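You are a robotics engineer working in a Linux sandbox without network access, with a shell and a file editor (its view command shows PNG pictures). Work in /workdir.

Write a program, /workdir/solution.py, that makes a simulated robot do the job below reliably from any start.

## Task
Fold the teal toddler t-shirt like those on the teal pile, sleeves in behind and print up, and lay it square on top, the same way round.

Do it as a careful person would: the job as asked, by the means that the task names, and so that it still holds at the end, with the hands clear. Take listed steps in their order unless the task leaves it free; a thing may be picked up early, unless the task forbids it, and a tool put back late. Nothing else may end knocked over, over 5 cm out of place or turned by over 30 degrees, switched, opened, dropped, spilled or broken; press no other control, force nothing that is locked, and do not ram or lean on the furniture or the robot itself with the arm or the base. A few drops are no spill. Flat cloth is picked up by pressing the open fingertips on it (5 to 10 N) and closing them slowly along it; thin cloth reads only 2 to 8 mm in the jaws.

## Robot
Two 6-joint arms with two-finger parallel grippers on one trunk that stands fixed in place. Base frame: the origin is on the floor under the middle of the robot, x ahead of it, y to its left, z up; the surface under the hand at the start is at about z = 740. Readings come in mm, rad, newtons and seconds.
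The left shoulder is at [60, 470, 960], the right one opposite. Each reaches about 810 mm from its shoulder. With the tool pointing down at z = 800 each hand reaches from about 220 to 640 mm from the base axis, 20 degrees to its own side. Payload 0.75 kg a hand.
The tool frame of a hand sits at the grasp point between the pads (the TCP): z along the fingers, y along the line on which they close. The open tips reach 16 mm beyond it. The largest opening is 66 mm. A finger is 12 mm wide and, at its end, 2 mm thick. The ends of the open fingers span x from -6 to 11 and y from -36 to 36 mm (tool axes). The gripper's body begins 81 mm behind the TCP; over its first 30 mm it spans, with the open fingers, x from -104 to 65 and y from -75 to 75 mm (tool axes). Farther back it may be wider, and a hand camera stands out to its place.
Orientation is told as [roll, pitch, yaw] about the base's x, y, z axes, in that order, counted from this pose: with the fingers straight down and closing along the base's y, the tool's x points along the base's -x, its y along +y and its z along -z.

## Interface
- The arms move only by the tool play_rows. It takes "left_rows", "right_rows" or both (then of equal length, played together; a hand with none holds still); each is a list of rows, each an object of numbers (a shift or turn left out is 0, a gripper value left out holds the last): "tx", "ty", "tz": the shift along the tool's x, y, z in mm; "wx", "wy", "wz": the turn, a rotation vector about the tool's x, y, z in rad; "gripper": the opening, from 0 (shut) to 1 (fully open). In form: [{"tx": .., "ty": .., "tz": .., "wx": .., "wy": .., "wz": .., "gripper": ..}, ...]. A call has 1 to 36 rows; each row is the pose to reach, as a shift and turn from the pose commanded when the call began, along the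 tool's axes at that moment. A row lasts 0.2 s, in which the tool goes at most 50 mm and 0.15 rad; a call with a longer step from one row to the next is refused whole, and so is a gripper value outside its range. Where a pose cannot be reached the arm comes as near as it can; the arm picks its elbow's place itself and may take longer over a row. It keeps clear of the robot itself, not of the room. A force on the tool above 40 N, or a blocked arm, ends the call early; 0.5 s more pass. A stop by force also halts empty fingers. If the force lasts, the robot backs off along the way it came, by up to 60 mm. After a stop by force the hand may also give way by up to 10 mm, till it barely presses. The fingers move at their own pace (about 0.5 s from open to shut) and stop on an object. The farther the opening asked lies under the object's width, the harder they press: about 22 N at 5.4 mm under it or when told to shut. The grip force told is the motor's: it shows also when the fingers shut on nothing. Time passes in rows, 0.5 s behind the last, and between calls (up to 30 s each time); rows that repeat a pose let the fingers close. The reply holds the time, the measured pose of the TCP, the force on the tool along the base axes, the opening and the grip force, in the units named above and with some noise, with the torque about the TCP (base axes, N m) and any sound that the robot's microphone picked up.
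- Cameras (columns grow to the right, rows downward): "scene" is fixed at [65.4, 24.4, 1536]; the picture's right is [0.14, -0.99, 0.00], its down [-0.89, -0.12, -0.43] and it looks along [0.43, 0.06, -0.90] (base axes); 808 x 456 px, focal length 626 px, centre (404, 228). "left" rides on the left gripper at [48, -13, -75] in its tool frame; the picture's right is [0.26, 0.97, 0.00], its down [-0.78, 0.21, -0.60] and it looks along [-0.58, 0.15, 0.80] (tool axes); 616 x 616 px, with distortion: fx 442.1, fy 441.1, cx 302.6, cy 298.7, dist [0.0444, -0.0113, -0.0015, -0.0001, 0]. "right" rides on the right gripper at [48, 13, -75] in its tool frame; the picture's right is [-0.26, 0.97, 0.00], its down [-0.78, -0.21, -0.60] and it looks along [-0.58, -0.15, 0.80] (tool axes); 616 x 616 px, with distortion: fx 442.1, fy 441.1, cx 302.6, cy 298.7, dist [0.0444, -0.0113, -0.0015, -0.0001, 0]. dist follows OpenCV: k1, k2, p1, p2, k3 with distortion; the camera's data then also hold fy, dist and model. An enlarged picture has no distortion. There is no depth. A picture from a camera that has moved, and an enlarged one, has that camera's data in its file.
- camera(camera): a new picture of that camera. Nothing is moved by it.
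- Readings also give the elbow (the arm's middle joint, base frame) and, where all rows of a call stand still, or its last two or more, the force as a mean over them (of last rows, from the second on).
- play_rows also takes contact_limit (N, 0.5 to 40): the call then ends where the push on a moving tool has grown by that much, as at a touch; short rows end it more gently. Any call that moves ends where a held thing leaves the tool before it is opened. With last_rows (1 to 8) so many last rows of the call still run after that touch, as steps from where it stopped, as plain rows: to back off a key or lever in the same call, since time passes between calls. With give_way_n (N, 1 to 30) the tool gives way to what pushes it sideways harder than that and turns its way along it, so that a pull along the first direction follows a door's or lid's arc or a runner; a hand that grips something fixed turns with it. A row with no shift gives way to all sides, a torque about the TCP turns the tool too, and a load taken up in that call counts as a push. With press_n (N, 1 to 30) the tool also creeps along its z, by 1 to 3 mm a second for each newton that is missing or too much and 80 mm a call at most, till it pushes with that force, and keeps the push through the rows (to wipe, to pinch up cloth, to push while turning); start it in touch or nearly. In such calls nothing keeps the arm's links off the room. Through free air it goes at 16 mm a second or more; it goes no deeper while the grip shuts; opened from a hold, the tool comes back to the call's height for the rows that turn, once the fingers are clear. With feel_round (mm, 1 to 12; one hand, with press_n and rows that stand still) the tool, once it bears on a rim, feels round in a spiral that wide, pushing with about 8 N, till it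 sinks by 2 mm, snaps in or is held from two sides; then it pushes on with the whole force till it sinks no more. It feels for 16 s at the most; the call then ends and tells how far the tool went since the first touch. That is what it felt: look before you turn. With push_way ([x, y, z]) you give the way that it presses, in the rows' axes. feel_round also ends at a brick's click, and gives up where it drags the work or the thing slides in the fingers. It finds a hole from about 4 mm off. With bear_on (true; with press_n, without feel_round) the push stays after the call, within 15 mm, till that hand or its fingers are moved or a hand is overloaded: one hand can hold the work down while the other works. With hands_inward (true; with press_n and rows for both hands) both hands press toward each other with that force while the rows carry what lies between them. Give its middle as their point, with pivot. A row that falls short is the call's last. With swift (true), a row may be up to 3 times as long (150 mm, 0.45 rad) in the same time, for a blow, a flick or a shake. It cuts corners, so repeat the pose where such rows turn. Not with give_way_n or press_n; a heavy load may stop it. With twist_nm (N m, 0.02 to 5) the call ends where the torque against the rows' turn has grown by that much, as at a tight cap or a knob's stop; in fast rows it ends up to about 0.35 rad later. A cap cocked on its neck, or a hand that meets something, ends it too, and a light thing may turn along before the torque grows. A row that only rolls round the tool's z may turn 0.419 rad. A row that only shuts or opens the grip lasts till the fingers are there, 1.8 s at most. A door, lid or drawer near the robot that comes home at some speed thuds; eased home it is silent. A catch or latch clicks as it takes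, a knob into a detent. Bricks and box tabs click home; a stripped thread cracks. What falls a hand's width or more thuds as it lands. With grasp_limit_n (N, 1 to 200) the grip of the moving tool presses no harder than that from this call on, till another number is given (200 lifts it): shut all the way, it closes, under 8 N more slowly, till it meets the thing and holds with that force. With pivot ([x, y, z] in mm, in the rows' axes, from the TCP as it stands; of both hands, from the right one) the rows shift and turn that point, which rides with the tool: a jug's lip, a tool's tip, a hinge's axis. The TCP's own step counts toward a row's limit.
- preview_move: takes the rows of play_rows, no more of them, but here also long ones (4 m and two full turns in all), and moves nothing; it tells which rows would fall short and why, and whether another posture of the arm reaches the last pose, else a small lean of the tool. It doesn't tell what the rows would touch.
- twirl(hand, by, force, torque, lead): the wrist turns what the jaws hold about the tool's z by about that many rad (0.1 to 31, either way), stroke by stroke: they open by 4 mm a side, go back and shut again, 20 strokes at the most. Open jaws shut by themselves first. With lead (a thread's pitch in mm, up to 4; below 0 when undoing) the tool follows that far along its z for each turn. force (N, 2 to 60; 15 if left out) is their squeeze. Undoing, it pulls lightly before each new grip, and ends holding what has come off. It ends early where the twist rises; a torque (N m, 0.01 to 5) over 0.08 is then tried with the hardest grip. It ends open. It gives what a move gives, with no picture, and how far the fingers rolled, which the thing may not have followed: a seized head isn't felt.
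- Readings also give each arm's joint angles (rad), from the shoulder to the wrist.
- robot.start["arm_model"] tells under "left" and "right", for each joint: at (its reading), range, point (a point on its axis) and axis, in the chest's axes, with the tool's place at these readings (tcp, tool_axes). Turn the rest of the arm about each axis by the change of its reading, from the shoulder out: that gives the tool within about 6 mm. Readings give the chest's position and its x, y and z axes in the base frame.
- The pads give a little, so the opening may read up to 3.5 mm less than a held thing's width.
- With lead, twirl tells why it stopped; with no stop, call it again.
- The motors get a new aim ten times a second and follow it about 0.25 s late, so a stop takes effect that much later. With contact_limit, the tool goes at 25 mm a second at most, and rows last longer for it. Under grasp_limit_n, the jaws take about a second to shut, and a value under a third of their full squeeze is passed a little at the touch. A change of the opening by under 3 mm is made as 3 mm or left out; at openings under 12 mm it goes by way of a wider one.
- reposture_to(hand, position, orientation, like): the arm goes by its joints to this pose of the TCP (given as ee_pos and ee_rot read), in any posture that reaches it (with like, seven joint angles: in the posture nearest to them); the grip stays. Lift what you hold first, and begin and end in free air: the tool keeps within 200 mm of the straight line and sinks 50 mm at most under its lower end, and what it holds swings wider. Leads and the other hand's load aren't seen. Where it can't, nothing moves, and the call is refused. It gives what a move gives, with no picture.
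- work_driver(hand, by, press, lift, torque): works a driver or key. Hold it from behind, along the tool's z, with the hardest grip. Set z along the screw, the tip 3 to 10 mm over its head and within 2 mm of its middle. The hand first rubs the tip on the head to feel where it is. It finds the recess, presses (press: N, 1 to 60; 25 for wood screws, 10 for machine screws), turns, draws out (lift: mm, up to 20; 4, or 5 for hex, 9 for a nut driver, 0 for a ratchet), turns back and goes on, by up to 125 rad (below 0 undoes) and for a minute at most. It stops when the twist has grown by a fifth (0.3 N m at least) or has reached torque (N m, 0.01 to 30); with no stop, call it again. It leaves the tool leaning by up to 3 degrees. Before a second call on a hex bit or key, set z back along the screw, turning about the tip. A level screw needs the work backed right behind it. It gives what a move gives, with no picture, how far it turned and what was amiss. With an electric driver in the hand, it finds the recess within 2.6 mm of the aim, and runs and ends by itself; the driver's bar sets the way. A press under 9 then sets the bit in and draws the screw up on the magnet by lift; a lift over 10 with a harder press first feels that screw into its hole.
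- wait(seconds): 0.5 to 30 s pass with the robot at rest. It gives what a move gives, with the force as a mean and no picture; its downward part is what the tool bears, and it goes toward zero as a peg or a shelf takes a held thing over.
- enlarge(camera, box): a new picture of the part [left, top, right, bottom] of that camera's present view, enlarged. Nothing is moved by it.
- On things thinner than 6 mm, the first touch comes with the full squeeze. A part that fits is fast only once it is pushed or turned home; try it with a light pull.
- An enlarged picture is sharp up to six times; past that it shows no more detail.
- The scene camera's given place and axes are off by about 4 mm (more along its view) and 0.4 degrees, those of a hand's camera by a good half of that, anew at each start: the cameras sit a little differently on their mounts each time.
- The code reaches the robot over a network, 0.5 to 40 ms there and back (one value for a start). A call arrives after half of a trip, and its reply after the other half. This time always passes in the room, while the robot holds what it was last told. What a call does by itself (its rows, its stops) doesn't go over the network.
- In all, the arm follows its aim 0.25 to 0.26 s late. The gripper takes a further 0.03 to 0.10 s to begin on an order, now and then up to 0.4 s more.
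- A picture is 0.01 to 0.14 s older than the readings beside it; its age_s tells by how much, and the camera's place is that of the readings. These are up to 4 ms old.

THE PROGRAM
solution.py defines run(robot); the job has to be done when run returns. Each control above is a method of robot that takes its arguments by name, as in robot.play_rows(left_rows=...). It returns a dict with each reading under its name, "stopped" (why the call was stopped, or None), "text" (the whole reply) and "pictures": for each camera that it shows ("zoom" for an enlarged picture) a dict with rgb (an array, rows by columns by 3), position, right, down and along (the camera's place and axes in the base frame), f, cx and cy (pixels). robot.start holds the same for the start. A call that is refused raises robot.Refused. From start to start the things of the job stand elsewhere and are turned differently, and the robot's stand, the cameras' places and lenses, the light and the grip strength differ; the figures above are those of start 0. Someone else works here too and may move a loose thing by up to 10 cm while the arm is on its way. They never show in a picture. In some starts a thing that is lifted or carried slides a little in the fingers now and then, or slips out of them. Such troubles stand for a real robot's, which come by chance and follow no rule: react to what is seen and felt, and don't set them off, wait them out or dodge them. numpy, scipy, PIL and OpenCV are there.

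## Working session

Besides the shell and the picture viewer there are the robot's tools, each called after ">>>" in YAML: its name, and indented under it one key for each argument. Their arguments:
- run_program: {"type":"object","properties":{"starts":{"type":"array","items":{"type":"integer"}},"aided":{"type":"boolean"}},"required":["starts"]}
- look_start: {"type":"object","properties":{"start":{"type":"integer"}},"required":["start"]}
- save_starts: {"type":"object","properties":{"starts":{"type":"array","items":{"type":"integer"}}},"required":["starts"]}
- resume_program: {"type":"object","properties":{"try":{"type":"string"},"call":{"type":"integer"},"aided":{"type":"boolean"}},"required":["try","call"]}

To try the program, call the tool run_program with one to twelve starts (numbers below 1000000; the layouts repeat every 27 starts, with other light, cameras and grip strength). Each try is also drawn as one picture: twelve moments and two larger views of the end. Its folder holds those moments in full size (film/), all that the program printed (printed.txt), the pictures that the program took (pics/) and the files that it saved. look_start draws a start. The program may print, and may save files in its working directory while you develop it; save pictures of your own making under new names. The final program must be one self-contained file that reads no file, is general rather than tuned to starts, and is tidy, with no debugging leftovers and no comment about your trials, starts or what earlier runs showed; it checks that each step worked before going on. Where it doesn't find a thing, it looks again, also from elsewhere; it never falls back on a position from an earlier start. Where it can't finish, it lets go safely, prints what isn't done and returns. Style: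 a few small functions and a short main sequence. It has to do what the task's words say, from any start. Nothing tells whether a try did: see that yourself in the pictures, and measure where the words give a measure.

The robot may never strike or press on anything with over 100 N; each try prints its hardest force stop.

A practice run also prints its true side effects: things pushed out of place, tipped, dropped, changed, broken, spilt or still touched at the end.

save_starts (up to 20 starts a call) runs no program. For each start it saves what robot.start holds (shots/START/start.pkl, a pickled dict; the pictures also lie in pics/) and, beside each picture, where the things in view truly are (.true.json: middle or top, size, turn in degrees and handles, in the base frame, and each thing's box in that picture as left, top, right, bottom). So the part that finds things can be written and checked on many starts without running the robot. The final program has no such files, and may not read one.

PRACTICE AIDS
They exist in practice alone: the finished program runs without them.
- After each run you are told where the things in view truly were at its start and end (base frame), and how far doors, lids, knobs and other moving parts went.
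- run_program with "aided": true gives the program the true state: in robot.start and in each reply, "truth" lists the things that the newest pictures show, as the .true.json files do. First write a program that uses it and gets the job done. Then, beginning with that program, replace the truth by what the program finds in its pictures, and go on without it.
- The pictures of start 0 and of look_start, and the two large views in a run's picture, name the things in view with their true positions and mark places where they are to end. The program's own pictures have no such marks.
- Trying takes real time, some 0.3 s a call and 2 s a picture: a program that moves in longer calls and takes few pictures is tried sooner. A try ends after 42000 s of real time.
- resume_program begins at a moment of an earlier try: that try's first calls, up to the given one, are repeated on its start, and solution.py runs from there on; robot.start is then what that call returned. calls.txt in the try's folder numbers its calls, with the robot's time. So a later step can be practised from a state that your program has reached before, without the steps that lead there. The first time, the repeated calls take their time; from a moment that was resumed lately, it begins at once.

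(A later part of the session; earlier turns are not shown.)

```bash
cd /workdir; python3 dev/fin.py '034*' carry check_square | cut -c1-150; grep -H "   top" runs/034*/log.txt | sed 's/runs.034_start//; s/.log.txt://' | tr '\n' ';'; echo; python3 dev/c3.py '034*'; grep -H TROUBLE runs/034*/log.txt | cut -c15-200; python3 dev/g.py 034 all 'strip' 4 400 215; cp m.png m1.png;  python3 dev/g.py 034 all 'lay_on_pile' 4 400 150
```

```text
034_start216
  128_s_snap.lay_on_pile.carry pile [361.0, -130.0, 770.0] 6 | 163x227 yaw  -1 far -23 near -13 L  19 R  11 top 817 neck [ 98. -29.]
  135_s_snap.lay_on_pile.carry pile [361.0, -130.0, 770.0] 6 | 169x250 yaw   0 far -30 near  -3 L  38 R   2 top 816 neck [ 92. -16.]
  142_s_check_square.see.pkl   pile [361.0, -130.0, 770.0] 6 | 187x250 yaw  -1 far -29 near  13 L  35 R  -4 top 808 neck [ 92. -16.]
034_start217
  132_s_snap.lay_on_pile.carry pile [344.0, -124.0, 770.0] 0 | 153x177 yaw   0 far -28 near -18 L  -8 R  -0 top 821 neck [ 96. -10.]
  139_s_check_square.see.pkl   pile [344.0, -124.0, 770.0] 0 | 177x184 yaw  -1 far -30 near   7 L  -7 R  -4 top 822 neck [93. -5.]
034_start218
  126_s_snap.lay_on_pile.carry pile [369.0, -136.0, 770.0] 13 | 169x181 yaw  -2 far -15 near -15 L -11 R   2 top 821 neck [94. -4.]
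  133_s_check_square.see.pkl   pile [369.0, -136.0, 770.0] 13 | 191x181 yaw   1 far -18 near   9 L  -9 R   2 top 812 neck [89.  1.]
034_start219
  125_s_snap.lay_on_pile.carry pile [340.0, -130.0, 770.0] -3 | 168x169 yaw   2 far -16 near -15 L  -6 R  -2 top 820 neck [90. -9.]
  132_s_check_square.see.pkl   pile [340.0, -130.0, 770.0] -3 | 189x171 yaw   1 far -16 near   6 L  -4 R  -5 top 817 neck [91. -8.]
034_start220
  128_s_snap.lay_on_pile.carry pile [339.0, -127.0, 770.0] 10 | 166x150 yaw  -2 far -31 near  -2 L -20 R  -6 top 830 neck [ 73. -28.]
  135_s_snap.lay_on_pile.carry pile [339.0, -127.0, 770.0] 10 | 163x180 yaw  -3 far -22 near -15 L   2 R -11 top 827 neck [ 86. -15.]
  142_s_check_square.see.pkl   pile [339.0, -127.0, 770.0] 10 | 187x188 yaw   1 far -30 near  17 L   6 R -12 top 819 neck [81. -0.]
034_start221
  126_s_snap.lay_on_pile.carry pile [359.0, -141.0, 770.0] 23 | 185x160 yaw   3 far -11 near  -4 L  -7 R  -4 top 823 neck [98. -1.]
  133_s_check_square.see.pkl   pile [359.0, -141.0, 770.0] 23 | 205x166 yaw   1 far -17 near  22 L  -4 R  -6 top 814 neck [95.  2.]
034_start222
  124_s_snap.lay_on_pile.carry pile [356.0, -136.0, 770.0] 23 | 146x181 yaw   1 far -32 near -22 L  -7 R  -6 top 829 neck [80.  5.]
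  131_s_check_square.see.pkl   pile [356.0, -136.0, 770.0] 23 | 176x181 yaw   1 far -31 near   7 L  -8 R  -6 top 817 neck [82.  6.]
034_start223

034_start224
  125_s_snap.lay_on_pile.carry pile [352.0, -127.0, 770.0] 8 | 152x169 yaw  -6 far -18 near -31 L -12 R   2 top 821 neck [ 87. -17.]
  132_s_check_square.see.pkl   pile [352.0, -127.0, 770.0] 8 | 174x174 yaw  -5 far -21 near  -5 L -17 R   2 top 820 neck [ 87. -16.]
034_start225
  129_s_snap.lay_on_pile.carry pile [366.0, -140.0, 770.0] 13 | 171x180 yaw  -6 far -10 near -18 L -13 R   7 top 821 neck [104. -16.]
  136_s_snap.lay_on_pile.carry pile [366.0, -140.0, 770.0] 13 | 177x173 yaw  -3 far -27 near   5 L  -1 R  -8 top 822 neck [81. -3.]
  143_s_check_square.see.pkl   pile [366.0, -140.0, 770.0] 13 | 187x173 yaw  -1 far -31 near  19 L   2 R -11 top 819 neck [77.  5.]
034_start226
  125_s_snap.lay_on_pile.carry pile [362.0, -131.0, 770.0] 22 | 170x168 yaw   1 far -23 near  -7 L -15 R   2 top 834 neck [75. 24.]
  132_s_snap.lay_on_pile.carry pile [362.0, -131.0, 770.0] 22 | 173x169 yaw   1 far  -9 near -17 L   5 R -17 top 835 neck [90. 47.]
  139_s_check_square.see.pkl   pile [362.0, -131.0, 770.0] 22 | 192x168 yaw   3 far -12 near   4 L  -6 R -12 top 821 neck [88. 41.]
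034_start227

216   top [ 17. -14.];216   top [7. 3.];217   top [ 14. -12.];218   top [11. -6.];219   top [11. -1.];220   top [ -2. -15.];220   top [11.  1.];221   top [ 16. -10.];222   top [-6. -4.];224   top [ 8. -3.];225   top [ 29. -10.];225   top [7. 1.];226   top [ -4. -19.];226   top [10.  4.];
216 [1. 1.] exp  yaw -1.9 len 378.0 neck err [-14.  11.] hem err [-24.  10.] | landed hem-neck [-44. -12.] corners [[-42.0, -41.0], [-45.0, 18.0]] 546.  -3.] -1.7 size [203. 181.]
217 [0.95 1.  ]  yaw 0.4 len 383.0 neck err [-7.  2.] hem err [-17.   6.] | landed hem-neck [-43.   5.] corners [[-34.0, -17.0], [-52.0, 27.0]] [551.  -0.] 1.7 size [201. 165.]
218 [1. 1.] exp  yaw -0.3 len 380.0 neck err [-11.   5.] hem err [-19.   3.] | landed hem-neck [-37.   8.] corners [[-36.0, -4.0], [-38.0, 19.0]] 547.   0.] -1.0 size [198. 168.]
219 [1. 1.] exp  yaw -0.1 len 381.0 neck err [-9. -8.] hem err [-16.   8.] | landed hem-neck [-41.   4.] corners [[-37.0, -31.0], [-45.0, 38.0]] 547.  -1.] -0.2 size [197. 169.]
220 [0.99 1.  ]  yaw -0.2 len 380.0 neck err [-7. -0.] hem err [-21.  13.] | landed hem-neck [-58.  -0.] corners [[-35.0, -39.0], [-80.0, 38.0]] [549.   2.] 1.3 size [202. 176.]
221 [1. 1.] exp  yaw -1.5 len 380.0 neck err [-11.   7.] hem err [-18.  -2.] | landed hem-neck [-68.  18.] corners [[-65.0, -6.0], [-71.0, 42.0]] 548.  -4.] -3.4 size [216. 176.]
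222 [0.59 1.  ]  yaw 0.1 len 394.0 neck err [10. -1.] hem err [-9.  1.] | landed hem-neck [-10.   2.] corners [[-8.0, -9.0], [-11.0, 13.0]] [565.   3.] 1.2 size [204. 171.]
224 [0.66 1.  ]  yaw -0.4 len 397.0 neck err [12.  6.] hem err [-11.  -3.] | landed hem-neck [-3.  7.] corners [[-6.0, -17.0], [0.0, 31.0]] 569.  -3.] -0.3 size [204. 181.]
225 [1. 1.] exp  yaw -3.4 len 378.0 neck err [-7. 15.] hem err [-15.  10.] | landed hem-neck [-43.  -2.] corners [[-45.0, -15.0], [-41.0, 10.0]] 553.  -3.] -5.7 size [200. 177.]
226 [1. 1.] exp  yaw 0.5 len 388.0 neck err [5. 5.] hem err [-9. -4.] | landed hem-neck [-24.  12.] corners [[-26.0, -3.0], [-22.0, 27.0]] [560.   4.] 3.9 size [196. 167.]
216/log.txt:TROUBLE check_square it sticks out over the pile's edge
217/log.txt:TROUBLE turn_round.slide stopped in row 2 (left hand): the held thing left the tool; the commanded pose is now the measured one
220/log.txt:TROUBLE check_square it sticks out over the pile's edge
221/log.txt:TROUBLE check_square it sticks out over the pile's edge
223/log.txt:TROUBLE fold_in.pinch the cloth's edge is not where it was
223/log.txt:TROUBLE fold_in.pinch the cloth's edge is not where it was
223/log.txt:TROUBLE fold_in.pinch the cloth's edge is not where it was
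223/log.txt:TROUBLE fold_in.pinch the cloth's edge is not where it was
223/log.txt:TROUBLE  the cloth's edge is not where it was
225/log.txt:TROUBLE check_square it sticks out over the pile's edge
227/log.txt:TROUBLE smooth_out.slide.check_unmoved the open shirt has been moved
227/log.txt:TROUBLE smooth_out.slide.check_unmoved the open shirt has been moved
227/log.txt:TROUBLE smooth_out.slide.check_unmoved the open shirt has been moved
```

View /workdir/m1.png

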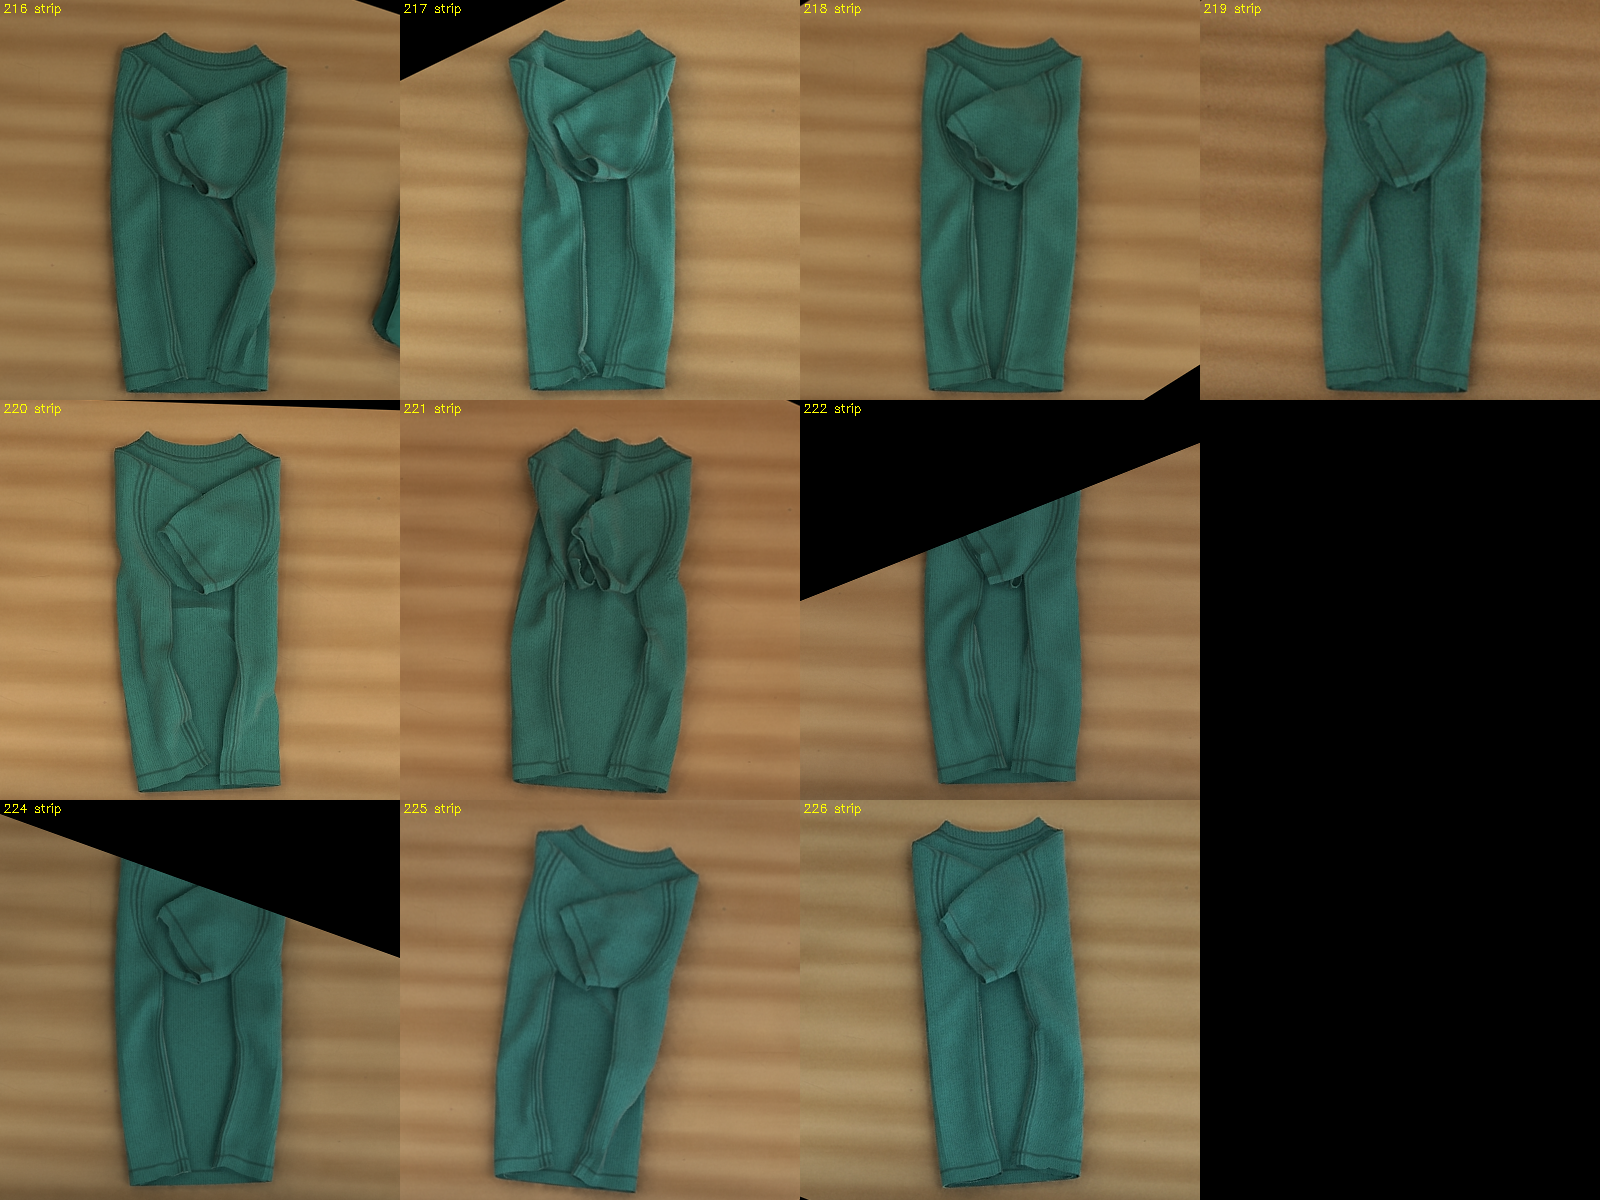

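View /workdir/m.png

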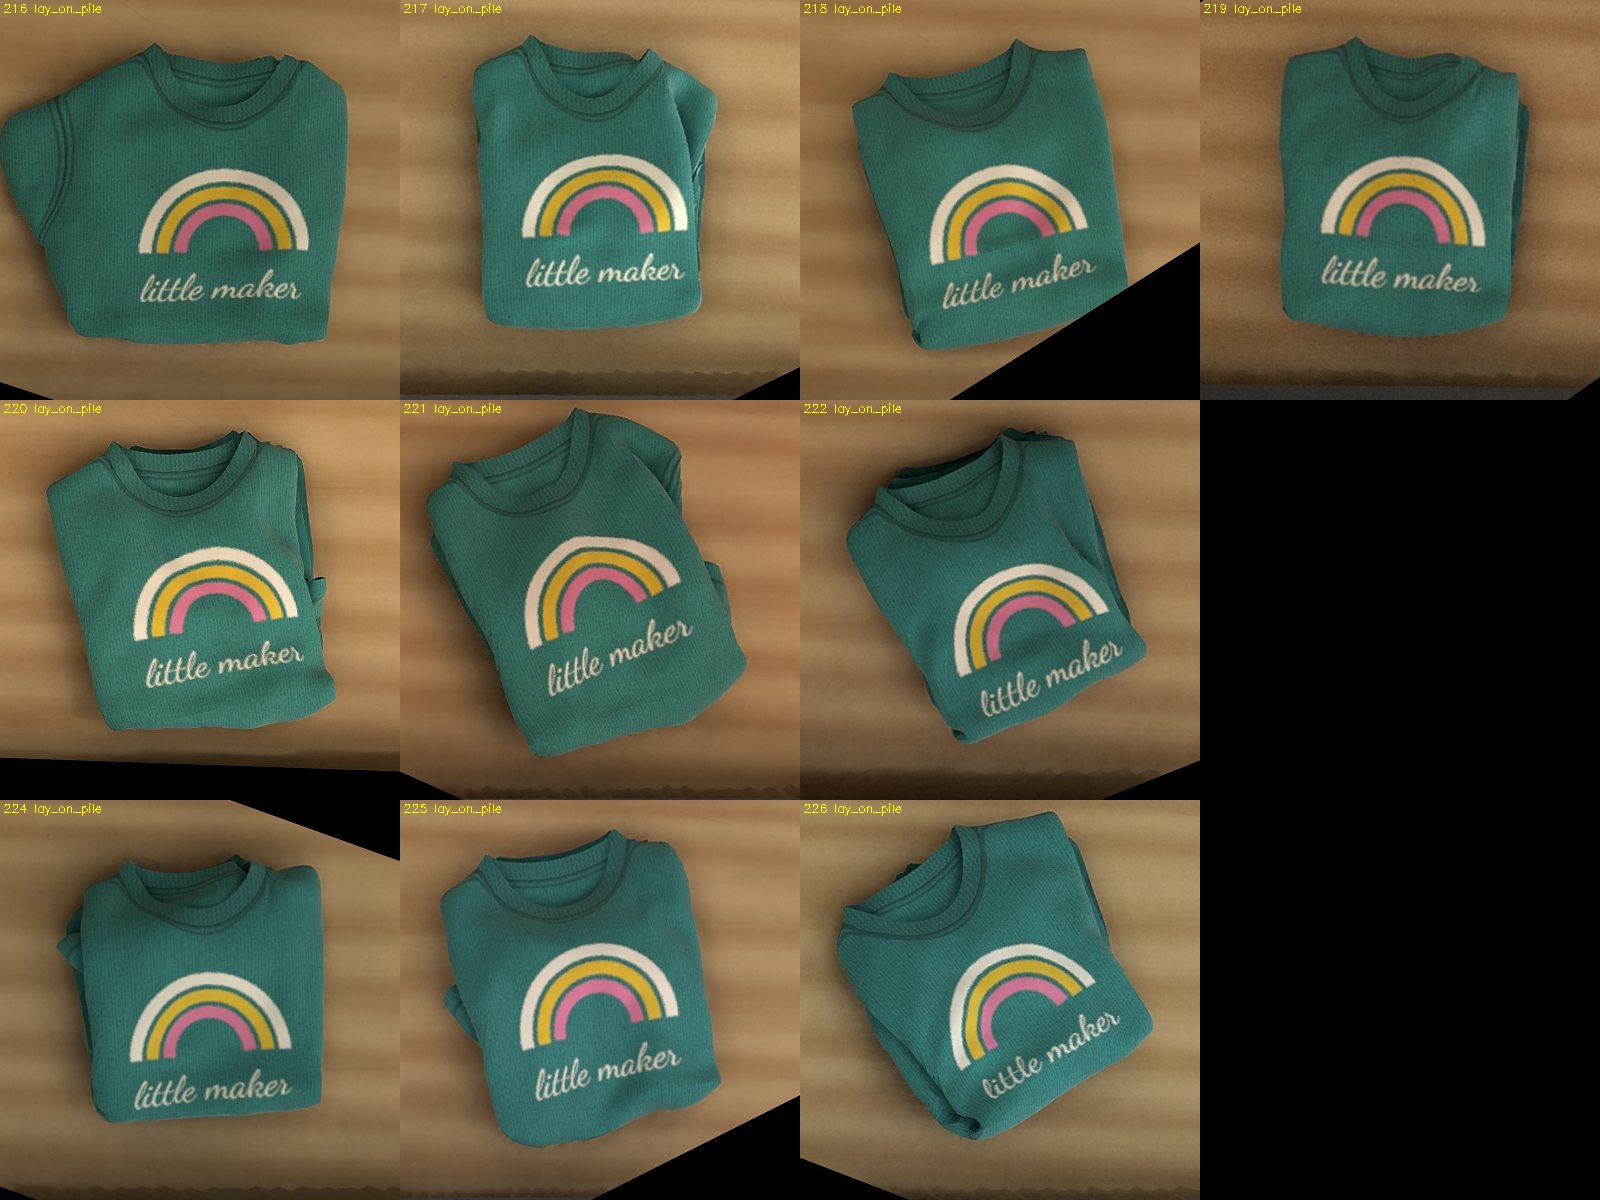

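```bash
cd /workdir; ls runs | sed 's/_start.*//' | uniq -c | tr '\n' ' '; echo; ls dev; for i in $(ls runs | sed 's/_start.*//' | uniq); do d=$(ls -d runs/${i}_* | head -1); echo "== $i: $(grep -A1 '^def ' $d/solution.py | grep -i '"""' | grep -i 'pile\|flip\|over\|turn\|lift\|shoulder' | sed 's/ *"""//g' | cut -c1-130 | tr '\n' '|' | cut -c1-900)"; done 2>/dev/null | tail -26
```

```text
      1 002       1 003       1 004       2 005       1 006       4 007       4 008       8 009       8 010       8 011      10 012       4 013       1 016       1 017      12 018       1 019       1 020       1 021       1 022       1 023      12 024      12 025      12 026      12 027       8 028       1 029       1 030      12 031      12 032      12 033      12 034 
a1.py
a2.py
a3.py
build.sh
c1.py
c2.py
c3.py
c_arms_028.py
cal1.pkl
cal1.py
cal2.py
clean.py
cover.py
d_steps_028.py
d_steps_M.py
d_steps_N.py
d_steps_open.py
dry.py
dry2.py
e1.py
e10.py
e11.py
e12.py
e13.py
e14.py
e2.py
e3.py
e4.py
e5.py
e6.py
e7.py
e8.py
e9.py
ed.py
fin.py
g.py
grid.py
hook.py
kin.py
lib.py
lib2.py
main_028.py
main_029.py
main_031.py
main_032.py
main_033.py
mont.py
o1.py
o2.py
o3.py
o4.py
old
p1.py
raw.py
t1.py
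t2.py
t3.py
t4.py
t5.py
t6.py
tpl.py
v1.py
v2.py
vis.py
== 007: 
== 008: 
== 009: 
== 010: 
== 011: 
== 012: 
== 013: 
== 016: 
== 017: 
== 018: 
== 019: 
== 020: 
== 021: 
== 022: 
== 023: 
== 024: 
== 025: The same axes, leaning toward the shoulder as far as the arm needs to get there.|The pile's frame, seen closely by the right hand.|The shift that takes a hovering hand to the edge as its own camera sees it.|Press the open fingers down astride an edge and draw the outer one in. Returns how far off the edges were.|Get the outer fingers under all the layers of an edge and close them. Returns how far off the edges were.|Push the pile along with the right hand's open fingers, which lean back from it by the given angle.|Slide the folded strip to where both hands reach its shoulders.|Lift the shoulders and lay them on the hem, which turns the print up.|Turn the folded shirt on the table, a quarter at a time, till its collar points away from the robot.|
== 026: The same axes, leaning toward the shoulder as far as the arm needs to get there.|The pile's frame, seen closely by the right hand.|The shift that takes a hovering hand to the edge as its own camera sees it.|Press the open fingers down astride an edge and draw the outer one in. Returns how far off the edges were.|Push the pile along with the right hand's open fingers, which lean back from it by the given angle.|Lift the hem and lay it on the shoulders.|Turn the folded shirt on the table till its collar points to the robot.|Lift the shirt by its fold and lay it on the pile from the collar onward, which turns its print up.|
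== 027: The same axes, leaning toward the shoulder as far as the arm needs to get there.|The pile's frame, seen closely by the right hand.|Press the open fingers down astride an edge and draw the outer one in. Returns how far off the edges were.|Push the pile along with the right hand's open fingers, which lean back from it by the given angle.|Lift the hem, which draws the collar end within reach, and lay it on the shoulders.|Turn the folded shirt on the table till its collar points to the robot.|Lift the shirt by its shoulders and hem and lay it on the pile from its fold onward, which turns its print up.|
== 028: The same axes, leaning toward the shoulder as far as the arm needs to get there.|The pile's frame, seen closely by the right hand.|Press the open fingers down astride an edge and draw the outer one in. Returns how far off the edges were.|Push the pile along with the right hand's open fingers, which lean back from it by the given angle.|Lift the near end, which draws the collar within reach, and lay it down so far short of the collar.|Turn the folded shirt on the table till its collar points to the robot.|Lift the shirt by its fold and lay it on the pile from the collar onward, which turns its print up.|
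== 029: The same axes, leaning toward the shoulder as far as the arm needs to get there.|The pile's frame, seen closely by the right hand.|Press the open fingers down astride an edge and draw the outer one in. Returns how far off the edges were.|Push the pile along with the right hand's open fingers, which lean back from it by the given angle.|Lift the near end and lay it down so far short of the collar.|Turn the folded shirt on the table till its collar points to the robot.|Lift the shirt by its fold and lay it on the pile from the collar onward, which turns its print up.|
== 030: The same axes, leaning toward the shoulder as far as the arm needs to get there.|The pile's frame, seen closely by the right hand.|Press the open fingers down astride an edge and draw the outer one in. Returns how far off the edges were.|Push the pile along with the right hand's open fingers, which lean back from it by the given angle.|Lift the near end and lay it down so far short of the collar.|Turn the folded shirt on the table till its collar points to the robot.|Lift the shirt by its fold and lay it on the pile from the collar onward, which turns its print up.|
== 031: The same axes, leaning toward the shoulder as far as the arm needs to get there.|The pile's frame, seen closely by the right hand.|Press the open fingers down astride an edge and draw the outer one in. Returns how far off the edges were.|Push the pile along with the right hand's open fingers, which lean back from it by the given angle.|Draw the shirt nearer by its hem and lay the hem on the shoulders.|Turn the folded shirt on the table till its collar points to the robot.|Lift the shirt by its fold and lay it on the pile from the collar onward, which turns its print up.|
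== 032: The same axes, leaning toward the shoulder as far as the arm needs to get there.|The pile's frame, seen closely by the right hand.|Press the open fingers down astride an edge and draw the outer one in. Returns how far off the edges were.|Push the pile along with the right hand's open fingers, which lean back from it by the given angle.|Take a side edge at (u, v), where it slants by so much toward the hem, and lay it over on the back.|Lift the near end and lay it down so far short of the neck.|Turn the folded shirt on the table till its collar points to the robot.|Lift the shirt by its fold and lay it on the pile from the collar onward, which turns its print up.|
== 033: The same axes, leaning toward the shoulder as far as the arm needs to get there.|The pile's frame, seen closely by the right hand.|The (u, v) of the print's top on the full pile, or None if it is hidden.|Press the open fingers down astride an edge and draw the outer one in. Returns how far off each hand was.|Push the pile along with the right hand's open fingers, which lean back from it by the given angle.|Take a flap by its edge, which may slant toward the hem, and lay it over on the shirt's back.|Lift the hem and lay it down below the collar.|Draw the folded shirt near, then turn it in two strokes till its collar points to the robot.|Lift the shirt by its fold and lay it on the pile from the collar onward, which turns its print up.|
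== 034: The same axes, leaning toward the shoulder as far as the arm needs to get there.|The pile's frame, seen closely by the right hand.|The (u, v) of the print's top on the full pile, or None if it is hidden.|Press the open fingers down astride an edge and draw the outer one in. Returns how far off each hand was.|Push the pile along with the right hand's open fingers, which lean back from it by the given angle.|Take a flap by its edge, which may slant toward the hem, and lay it over on the shirt's back.|Lift the hem and lay it down below the collar.|Draw the folded shirt near, then turn it in two strokes till its collar points to the robot.|Lift the shirt by its fold and lay it on the pile from the collar onward, which turns its print up.|
```

```bash
cd /workdir; ls runs/027_start*/ -d; ls runs/027_start81 2>/dev/null | grep -v pkl | tr '\n' ' '; d=$(ls -d runs/027_* | head -1); ls $d | grep -v pkl | tr '\n' ' '; sed -n '/^def lay_on_pile/,/^def check_sq/p' $d/solution.py | head -50; for d in runs/027_* runs/025_*; do echo "$d: $(head -c 150 $d/printed.txt | tr '\n' ' ') $(grep -h TROUBLE $d/log.txt | cut -c8-90 | tr '\n' '|' | cut -c1-300)"; done
```

```text
runs/027_start81/
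runs/027_start82/
runs/027_start83/
runs/027_start84/
runs/027_start85/
runs/027_start86/
runs/027_start87/
runs/027_start88/
runs/027_start89/
runs/027_start90/
runs/027_start91/
runs/027_start92/
002_s_bring_into_reach.see.png 004_r_bring_into_reach.make_room.spot_pile.look_down.png 006_r_bring_into_reach.make_room.spot_pile.look_down.png 010_s_bring_into_reach.see.png 011_s_fold_sleeve.see.png 013_s_fold_sleeve.pinch.check_unmoved.png 014_l_fold_sleeve.pinch.png 020_s_fold_sleeve.see.png 021_s_fold_sleeve.see.png 023_s_fold_sleeve.pinch.check_unmoved.png 024_r_fold_sleeve.pinch.png 030_s_fold_sleeve.see.png 031_s_centre.see.png 035_s_centre.see.png 036_s_fold_in_half.see.png 038_s_fold_in_half.take_near_end.pinch.check_unmoved.png 039_l_fold_in_half.take_near_end.pinch.png 040_r_fold_in_half.take_near_end.pinch.png 043_s_snap.fold_in_half.take_near_end.pinch.png 044_l_snap.fold_in_half.take_near_end.pinch.png 045_r_snap.fold_in_half.take_near_end.pinch.png 047_s_snap.fold_in_half.carry.png 048_l_snap.fold_in_half.carry.png 049_r_snap.fold_in_half.carry.png 050_s_fold_in_half.png 052_s_snap.fold_in_half.carry.png 053_l_snap.fold_in_half.carry.png 054_r_snap.fold_in_half.carry.png 056_s_snap.fold_in_half.release.png 057_l_snap.fold_in_half.release.png 058_r_snap.fold_in_half.release.png 060_s_fold_in_half.see.png 062_s_turn_round.see.png 067_s_turn_round.see.png 071_s_turn_round.see.png 074_r_fetch.spot.spot_pile.look_down.png 078_s_fetch.see.png 079_s_lay_on_pile.see.png 080_s_lay_on_pile.see.png 082_s_lay_on_pile.take_near_end.pinch.check_unmoved.png 083_l_lay_on_pile.take_near_end.pinch.png 084_r_lay_on_pile.take_near_end.pinch.png 088_s_snap.lay_on_pile.take_near_end.pinch.png 089_l_snap.lay_on_pile.take_near_end.pinch.png 090_r_snap.lay_on_pile.take_near_end.pinch.png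 092_s_snap.lay_on_pile.carry.png 093_l_snap.lay_on_pile.carry.png 094_r_snap.lay_on_pile.carry.png 096_s_snap.lay_on_pile.carry.png 097_l_snap.lay_on_pile.carry.png 098_r_snap.lay_on_pile.carry.png 100_s_snap.lay_on_pile.carry.png 101_l_snap.lay_on_pile.carry.png 102_r_snap.lay_on_pile.carry.png 104_s_snap.lay_on_pile.release.png 105_l_snap.lay_on_pile.release.png 106_r_snap.lay_on_pile.release.png 108_s_lay_on_pile.png 111_r_put_back.spot.spot_pile.look_down.png 113_r_put_back.spot.spot_pile.look_down.png 115_r_put_back.spot.spot_pile.look_down.png 117_r_put_back.spot.spot_pile.look_down.png 119_r_put_back.spot.spot_pile.look_down.png 121_r_put_back.spot.spot_pile.look_down.png 123_r_put_back.spot.spot_pile.look_down.png 127_r_put_back.spot.spot_pile.look_down.png 129_r_put_back.spot.spot_pile.look_down.png 131_r_put_back.spot.spot_pile.look_down.png 133_r_put_back.spot.spot_pile.look_down.png 135_r_put_back.spot.spot_pile.look_down.png 137_r_put_back.spot.spot_pile.look_down.png 139_r_put_back.spot.spot_pile.look_down.png 143_r_put_back.spot.spot_pile.look_down.png 145_r_put_back.spot.spot_pile.look_down.png 147_r_put_back.spot.spot_pile.look_down.png 149_r_put_back.spot.spot_pile.look_down.png 151_r_put_back.spot.spot_pile.look_down.png 153_r_put_back.spot.spot_pile.look_down.png 155_r_put_back.spot.spot_pile.look_down.png calls.txt film film.png fold_in_half.png lay_on_pile.png log.txt pics printed.txt solution.py turn_round.png 002_s_bring_into_reach.see.png 004_r_bring_into_reach.make_room.spot_pile.look_down.png 006_r_bring_into_reach.make_room.spot_pile.look_down.png 010_s_bring_into_reach.see.png 011_s_fold_sleeve.see.png 013_s_fold_sleeve.pinch.check_unmoved.png 014_l_fold_sleeve.pinch.png 020_s_fold_sleeve.see.png 021_s_fold_sleeve.see.png 023_s_fold_sleeve.pinch.check_unmoved.png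 024_r_fold_sleeve.pinch.png 030_s_fold_sleeve.see.png 031_s_centre.see.png 035_s_centre.see.png 036_s_fold_in_half.see.png 038_s_fold_in_half.take_near_end.pinch.check_unmoved.png 039_l_fold_in_half.take_near_end.pinch.png 040_r_fold_in_half.take_near_end.pinch.png 043_s_snap.fold_in_half.take_near_end.pinch.png 044_l_snap.fold_in_half.take_near_end.pinch.png 045_r_snap.fold_in_half.take_near_end.pinch.png 047_s_snap.fold_in_half.carry.png 048_l_snap.fold_in_half.carry.png 049_r_snap.fold_in_half.carry.png 050_s_fold_in_half.png 052_s_snap.fold_in_half.carry.png 053_l_snap.fold_in_half.carry.png 054_r_snap.fold_in_half.carry.png 056_s_snap.fold_in_half.release.png 057_l_snap.fold_in_half.release.png 058_r_snap.fold_in_half.release.png 060_s_fold_in_half.see.png 062_s_turn_round.see.png 067_s_turn_round.see.png 071_s_turn_round.see.png 074_r_fetch.spot.spot_pile.look_down.png 078_s_fetch.see.png 079_s_lay_on_pile.see.png 080_s_lay_on_pile.see.png 082_s_lay_on_pile.take_near_end.pinch.check_unmoved.png 083_l_lay_on_pile.take_near_end.pinch.png 084_r_lay_on_pile.take_near_end.pinch.png 088_s_snap.lay_on_pile.take_near_end.pinch.png 089_l_snap.lay_on_pile.take_near_end.pinch.png 090_r_snap.lay_on_pile.take_near_end.pinch.png 092_s_snap.lay_on_pile.carry.png 093_l_snap.lay_on_pile.carry.png 094_r_snap.lay_on_pile.carry.png 096_s_snap.lay_on_pile.carry.png 097_l_snap.lay_on_pile.carry.png 098_r_snap.lay_on_pile.carry.png 100_s_snap.lay_on_pile.carry.png 101_l_snap.lay_on_pile.carry.png 102_r_snap.lay_on_pile.carry.png 104_s_snap.lay_on_pile.release.png 105_l_snap.lay_on_pile.release.png 106_r_snap.lay_on_pile.release.png 108_s_lay_on_pile.png 111_r_put_back.spot.spot_pile.look_down.png 113_r_put_back.spot.spot_pile.look_down.png 115_r_put_back.spot.spot_pile.look_down.png 117_r_put_back.spot.spot_pile.look_down.png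 119_r_put_back.spot.spot_pile.look_down.png 121_r_put_back.spot.spot_pile.look_down.png 123_r_put_back.spot.spot_pile.look_down.png 127_r_put_back.spot.spot_pile.look_down.png 129_r_put_back.spot.spot_pile.look_down.png 131_r_put_back.spot.spot_pile.look_down.png 133_r_put_back.spot.spot_pile.look_down.png 135_r_put_back.spot.spot_pile.look_down.png 137_r_put_back.spot.spot_pile.look_down.png 139_r_put_back.spot.spot_pile.look_down.png 143_r_put_back.spot.spot_pile.look_down.png 145_r_put_back.spot.spot_pile.look_down.png 147_r_put_back.spot.spot_pile.look_down.png 149_r_put_back.spot.spot_pile.look_down.png 151_r_put_back.spot.spot_pile.look_down.png 153_r_put_back.spot.spot_pile.look_down.png 155_r_put_back.spot.spot_pile.look_down.png calls.txt film film.png fold_in_half.png lay_on_pile.png log.txt pics printed.txt solution.py turn_round.png def lay_on_pile(arms, bundle, pile):
    """Lift the shirt by its shoulders and hem and lay it on the pile from its fold onward, which turns its print up."""
    target = see(arms, PILE, pile.frame).frame
    found = see(arms, BUNDLE, Frame(bundle.place, wrap(bundle.yaw + 180)))
    grasp = take_near_end(arms, BUNDLE, found, OPEN_INSET, OPEN_BITE)
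    hanging = grasp.frame.local(found.frame.at(BUNDLE.outline[:, 0].max() * found.scale[0], 0))[0]
    clear = hanging + PILE_HEIGHT + 40
    carry(arms, grasp, grasp.frame, [(0, 15), (15, 0.45 * hanging), (40, 0.8 * hanging), (40, clear)])
    check_held(arms, SIDE, 0.5)
    end = (hanging - OPEN_BITE) / 2
    first = end - hanging - LAY_DRAG
    carry(arms, grasp, target, [(first, clear)] * 3, 15)
    arc = [(first, hanging - 6), (end - LAY_DRAG - 22, 22), (end, 14)]
    carry(arms, grasp, target, [(u, PILE_HEIGHT + height) for u, height in arc], 15)
    pile.frame, pile.shape = target, FULL_PILE
    release(arms, target, OPEN_RISE)
    find(arms.picture("scene"), FULL_PILE, target)


def fold_and_stack(arms, pile):
    arms.park()
    shirt = attempt(arms, bring_into_reach, Frame((235, 50), 0), pile)
    shirt = attempt(arms, fold_sleeve, shirt, "left", FLAT, ONE_IN)
    shirt = attempt(arms, fold_sleeve, shirt, "right", ONE_IN, STRIP)
    shirt = attempt(arms, centre, shirt, pile)
    bundle = attempt(arms, fold_in_half, shirt)
    bundle = attempt(arms, turn_round, bundle)
    attempt(arms, pile.fetch)
    attempt(arms, lay_on_pile, bundle, pile)


def run(robot):
    arms, pile = Arms(robot), Pile()
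    try:
        fold_and_stack(arms, pile)
    except Trouble as trouble:
        print("The shirt is not folded and on the pile:", trouble)
        arms.let_go()
    try:
        if pile.home:
            attempt(arms, pile.put_back)
    except Trouble as trouble:
        print("The pile is not back in its place:", trouble)
    arms.let_go()


# ======== dev hook
import os as _os, sys as _sys, pickle as _pickle, traceback as _tb
def _log(*a):
    with open('log.txt','a') as f: print(*a,file=f)
runs/027_start81: The pile is not back in its place: the pile with the shirt on it is not to be seen   put_back.spot.spot_pile the pile with the shirt on it is not to be seen| put_back.spot.spot_pile the pile with the shirt on it is not to be seen| put_back.spot.spot_pile the pile with the shirt on it is not to be seen|
runs/027_start82:  
runs/027_start83:  
runs/027_start84:  
runs/027_start85: The pile is not back in its place: the pile with the shirt on it is not to be seen   lay_on_pile.take_near_end.pinch.check_held the cloth is not in the fingers| put_back.spot.spot_pile the pile with the shirt on it is not to be seen| put_back.spot.spot_pile the pile with the shirt on it is not to be seen| put_back.spot.spot_pile the pile with the shirt on it is not to be seen|
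runs/027_start86: The pile is not back in its place: the pile with the shirt on it is not to be seen   put_back.spot.spot_pile the pile with the shirt on it is not to be seen| put_back.spot.spot_pile the pile with the shirt on it is not to be seen| put_back.spot.spot_pile the pile with the shirt on it is not to be seen|
runs/027_start87: The shirt is not folded and on the pile: the cloth's edge is not where it was   fold_in_half.take_near_end.pinch.edge_shift the cloth's edge is not where it was| fold_in_half.take_near_end.pinch.edge_shift the cloth's edge is not where it was| fold_in_half.take_near_end.pinch.edge_shift the cloth's edge is not where it was|
runs/027_start88:   lay_on_pile.take_near_end.pinch.check_held the cloth is not in the fingers|
runs/027_start89:  
runs/027_start90:  
runs/027_start91: The shirt is not folded and on the pile: stopped in row 2 (right hand): the force on the tool passed its limit at 59 N (the readings are from after th  fold_in_half.take_near_end.pinch stopped in row 2 (right hand): the force on the t| fold_in_half.take_near_end.pinch stopped in row 2 (right hand): the force on the t| fold_in_half.take_near_end.pinch stopped in row 2 (right hand): the force on the t|
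runs/027_start92: The pile is not back in its place: a place is out of reach   put_back.push.push_pile a place is out of reach| put_back.push.push_pile a place is out of reach| put_back.push.push_pile a place is out of reach|
runs/025_start27:  
runs/025_start28: The pile is not back in its place: a place is out of reach   lay_on_pile.scoop stopped in row 7 (left hand): the held thing left the tool; the | put_back.spot.spot_pile the pile with the shirt on it is not to be seen| put_back.push.push_pile a place is out of reach| put_back.push.push_pile a place is out of reach|
runs/025_start29:   lay_on_pile.scoop stopped in row 6 (right hand): the held thing left the tool; the|
runs/025_start30: The pile is not back in its place: a place is out of reach   put_back.spot.spot_pile the pile with the shirt on it is not to be seen| put_back.push.push_pile a place is out of reach| put_back.push.push_pile a place is out of reach|
runs/025_start31: The pile is not back in its place: a place is out of reach   put_back.spot.spot_pile the pile with the shirt on it is not to be seen| put_back.push.push_pile a place is out of reach| put_back.push.push_pile a place is out of reach|
runs/025_start32:  
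runs/025_start33: The shirt is not folded and on the pile: the pile is not to be seen The pile is not back in its place: the pile with the shirt on it is not to be seen  fold_in_half.pinch.check_held the cloth is not in the fingers| lay_on_pile.see the pile with the shirt on it is not to be seen| lay_on_pile.see the pile is not to be seen| lay_on_pile.see the pile is not to be seen| put_back.spot.spot_pile the pile with the shirt on it is not to be seen| put_back.s
runs/025_start34: The shirt is not folded and on the pile: the cloth's edge is not where it was   fold_in_half.pinch.check_held the cloth is not in the fingers| fold_in_half.pinch.check_held the cloth is not in the fingers| fold_in_half.pinch.edge_shift the cloth's edge is not where it was| put_back.push.push_pile a place is out of reach|
runs/025_start35: The shirt is not folded and on the pile: the cloth's edge is not where it was   fold_in_half.pinch.check_held the cloth is not in the fingers| fold_in_half.pinch.check_held the cloth is not in the fingers| lay_on_pile.scoop.edge_shift the cloth's edge is not where it was| lay_on_pile.scoop.edge_shift the cloth's edge is not where it was| lay_on_pile.scoop.edge_shift the cloth'
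runs/025_start36: The shirt is not folded and on the pile: the pile is not to be seen The pile is not back in its place: the pile with the shirt on it is not to be seen  lay_on_pile.scoop stopped in row 6 (left hand): the held thing left the tool; the | lay_on_pile.see the pile with the shirt on it is not to be seen| lay_on_pile.see the pile is not to be seen| put_back.spot.spot_pile the pile with the shirt on it is not to be seen| put_back.spot.spot_pile the pile 
runs/025_start37: The shirt is not folded and on the pile: the cloth's edge is not where it was   fold_in_half.pinch.check_held the cloth is not in the fingers| fold_in_half.pinch.edge_shift the cloth's edge is not where it was| fold_in_half.pinch.edge_shift the cloth's edge is not where it was|
runs/025_start38:  
```

```bash
cd /workdir; grep -n "OPEN_INSET\|OPEN_BITE\|OPEN_RISE\|LAY_DRAG" runs/027_start81/solution.py | head -4; head -qn1 runs/027*/log.txt | cut -c1-200; python3 dev/g.py 027 81,82,83,84,85,86,88,89,90 'turn_round,*s_snap.lay_on_pile.take*,lay_on_pile' 6 266 150
```

```text
568:OPEN_INSET, OPEN_BITE, OPEN_RISE, LAY_DRAG = 22, 32, 2, 8
653:    grasp = take_near_end(arms, BUNDLE, found, OPEN_INSET, OPEN_BITE)
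658:    end = (hanging - OPEN_BITE) / 2
659:    first = end - hanging - LAY_DRAG
variant {'LAND_SHORT': 34, 'HEM_RISE': 0, 'OPEN_BITE': 34, 'OPEN_RISE': 2}
variant {'LAND_SHORT': 43, 'HEM_RISE': 0, 'OPEN_BITE': 34, 'OPEN_RISE': 2}
variant {'LAND_SHORT': 34, 'HEM_RISE': 12, 'OPEN_BITE': 34, 'OPEN_RISE': 2}
variant {'LAND_SHORT': 43, 'HEM_RISE': 12, 'OPEN_BITE': 34, 'OPEN_RISE': 2}
variant {'LAND_SHORT': 34, 'HEM_RISE': 0, 'OPEN_BITE': 27, 'OPEN_RISE': 12}
variant {'LAND_SHORT': 43, 'HEM_RISE': 0, 'OPEN_BITE': 27, 'OPEN_RISE': 12}
variant {'LAND_SHORT': 34, 'HEM_RISE': 12, 'OPEN_BITE': 27, 'OPEN_RISE': 12}
variant {'LAND_SHORT': 43, 'HEM_RISE': 12, 'OPEN_BITE': 27, 'OPEN_RISE': 12}
variant {'LAND_SHORT': 34, 'HEM_RISE': 0, 'OPEN_BITE': 34, 'OPEN_RISE': 12}
variant {'LAND_SHORT': 43, 'HEM_RISE': 0, 'OPEN_BITE': 34, 'OPEN_RISE': 12}
variant {'LAND_SHORT': 34, 'HEM_RISE': 12, 'OPEN_BITE': 34, 'OPEN_RISE': 12}
variant {'LAND_SHORT': 43, 'HEM_RISE': 12, 'OPEN_BITE': 34, 'OPEN_RISE': 12}
```

View /workdir/m.png

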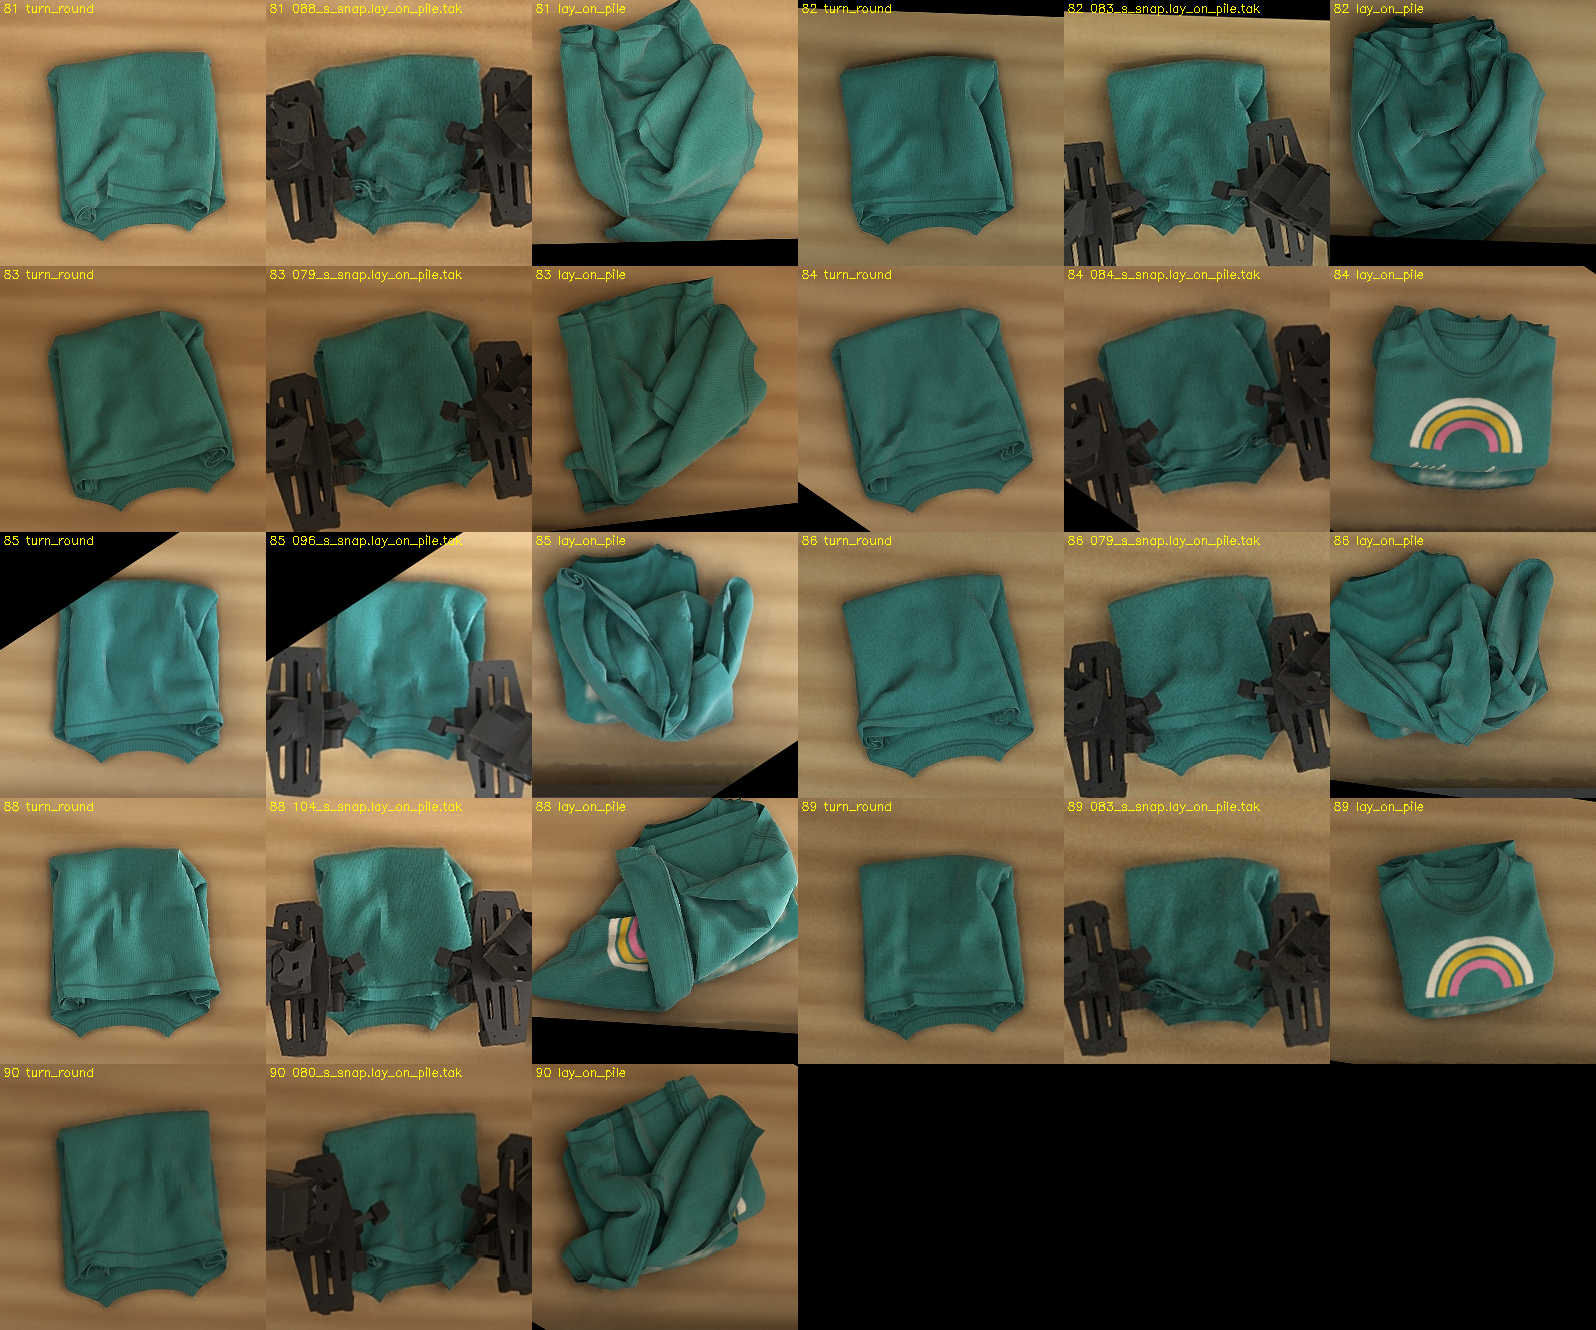

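```bash
cd /workdir; ls runs/025_start27/*.pkl | xargs -n1 basename | tr '\n' ' '; sed -n '/^def fold_in_half/,/^def turn_round/p' runs/025_start27/solution.py;  python3 dev/g.py 025 27,28,29,30,31,32,36,38 '*_s_fold_in_half.see:0,*_s_turn_round.see:0,*_s_turn_round.see' 6 266 210
```

```text
002_s_bring_into_reach.see.pkl 004_r_bring_into_reach.make_room.spot.spot_pile.look_down.pkl 006_r_bring_into_reach.make_room.spot.spot_pile.look_down.pkl 010_s_bring_into_reach.see.pkl 011_s_fold_sleeve.see.pkl 013_s_fold_sleeve.pinch.check_unmoved.pkl 014_l_fold_sleeve.pinch.edge_shift.pkl 020_s_fold_sleeve.see.pkl 021_s_fold_sleeve.see.pkl 023_s_fold_sleeve.pinch.check_unmoved.pkl 024_r_fold_sleeve.pinch.edge_shift.pkl 030_s_fold_sleeve.see.pkl 031_s_draw_near.see.pkl 035_s_draw_near.see.pkl 036_s_fold_in_half.see.pkl 038_s_fold_in_half.pinch.check_unmoved.pkl 039_l_fold_in_half.pinch.edge_shift.pkl 040_r_fold_in_half.pinch.edge_shift.pkl 044_s_fold_in_half.pkl 048_s_fold_in_half.see_bundle.see.pkl 050_s_turn_round.see_bundle.see.pkl 054_s_turn_round.see_bundle.see.pkl 058_s_turn_round.see_bundle.see.pkl 061_r_fetch.spot.spot_pile.look_down.pkl 065_s_fetch.see.pkl 066_s_lay_on_pile.see.pkl 067_s_lay_on_pile.see_bundle.see.pkl 069_s_lay_on_pile.scoop.check_unmoved.pkl 070_l_lay_on_pile.scoop.edge_shift.pkl 071_r_lay_on_pile.scoop.edge_shift.pkl 080_s_lay_on_pile.see.pkl 085_r_put_back.spot.spot_pile.look_down.pkl 087_r_put_back.spot.spot_pile.look_down.pkl 089_r_put_back.spot.spot_pile.look_down.pkl fold_in_half.pkl lay_on_pile.pkl turn_round.pkl def fold_in_half(arms, strip):
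    """Lift the shoulders and lay them on the hem, which turns the print up."""
    found = see(arms, STRIP, strip)
    strip, slope = found.frame, 22.6
    v = HALF_WIDTH * found.scale[1] - 8
    u = 388 - (v - 62) * np.tan(np.radians(slope))
    holds = both(lambda side: Hold(strip.at(u, side * v), strip.axis(side * slope),
                                   lean(downward(strip.yaw + side * (90 + slope), 26), strip.axis(side * slope), 6)))
    shift = pinch(arms, STRIP, strip, holds)
    strip_for_hands = Frame(strip.place + np.mean(list(shift.values()), 0)[:2], strip.yaw)

    def way(side, u, height, swing, opening=0, step=20, wider=0):
        return Way(strip_for_hands.at(u, side * (v - 8 + wider), height),
                   downward(strip.yaw + side * (90 + slope * swing), 22 + 4 * swing), opening, step)

    top = u - 34
    arms.move(both(lambda side: [way(side, u - 24, 12, 1), way(side, top, 70, 0.7, step=25), way(side, top, 210, 0)]))
    check_held(arms, SIDE, 0.3)
    hem = top - 247
    rim = Plan(arms.picture("scene"), strip.at(hem, 0), 120, STRIP.heights, 2).rim()
    hem += edge_offset(rim, strip.at(hem, 0), strip.axis(180), 70, 50) or 0
    end = hem + LAND_PAST_HEM
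    arc = [(0.1, 175), (0.3, 150), (0.6, 112), (0.85, 62), (1, 22)]
    arms.move(both(lambda side: [way(side, blend(top, end, share), height, -share) for share, height in arc]))
    arms.move(both(lambda side: [Way(opening=22), way(side, end - 30, 20, -1, 22, 15, 12),
                                 way(side, end - 30, 80, -1, 22, 45, 12)]))
    arms.park()
    return see_bundle(arms, Frame(strip.at(hem + 94, 0), strip.yaw + 180)).frame


def see_bundle(arms, expected):
    """The folded shirt, with u pointing away from its print and so to its collar."""
    found = see(arms, BUNDLE, expected, turn=44)
    if len(found.motif) < 300:
        raise Trouble("the print does not show")
    dx, dy = found.frame.place - found.motif.mean(0)
    quarters = round(wrap(np.degrees(np.arctan2(dy, dx)) - found.frame.yaw) / 90)
    return found._replace(frame=Frame(found.frame.place, wrap(found.frame.yaw + 90 * quarters)),
                          scale=found.scale[::-1] if quarters % 2 else found.scale)


def turn_round(arms, bundle):
```

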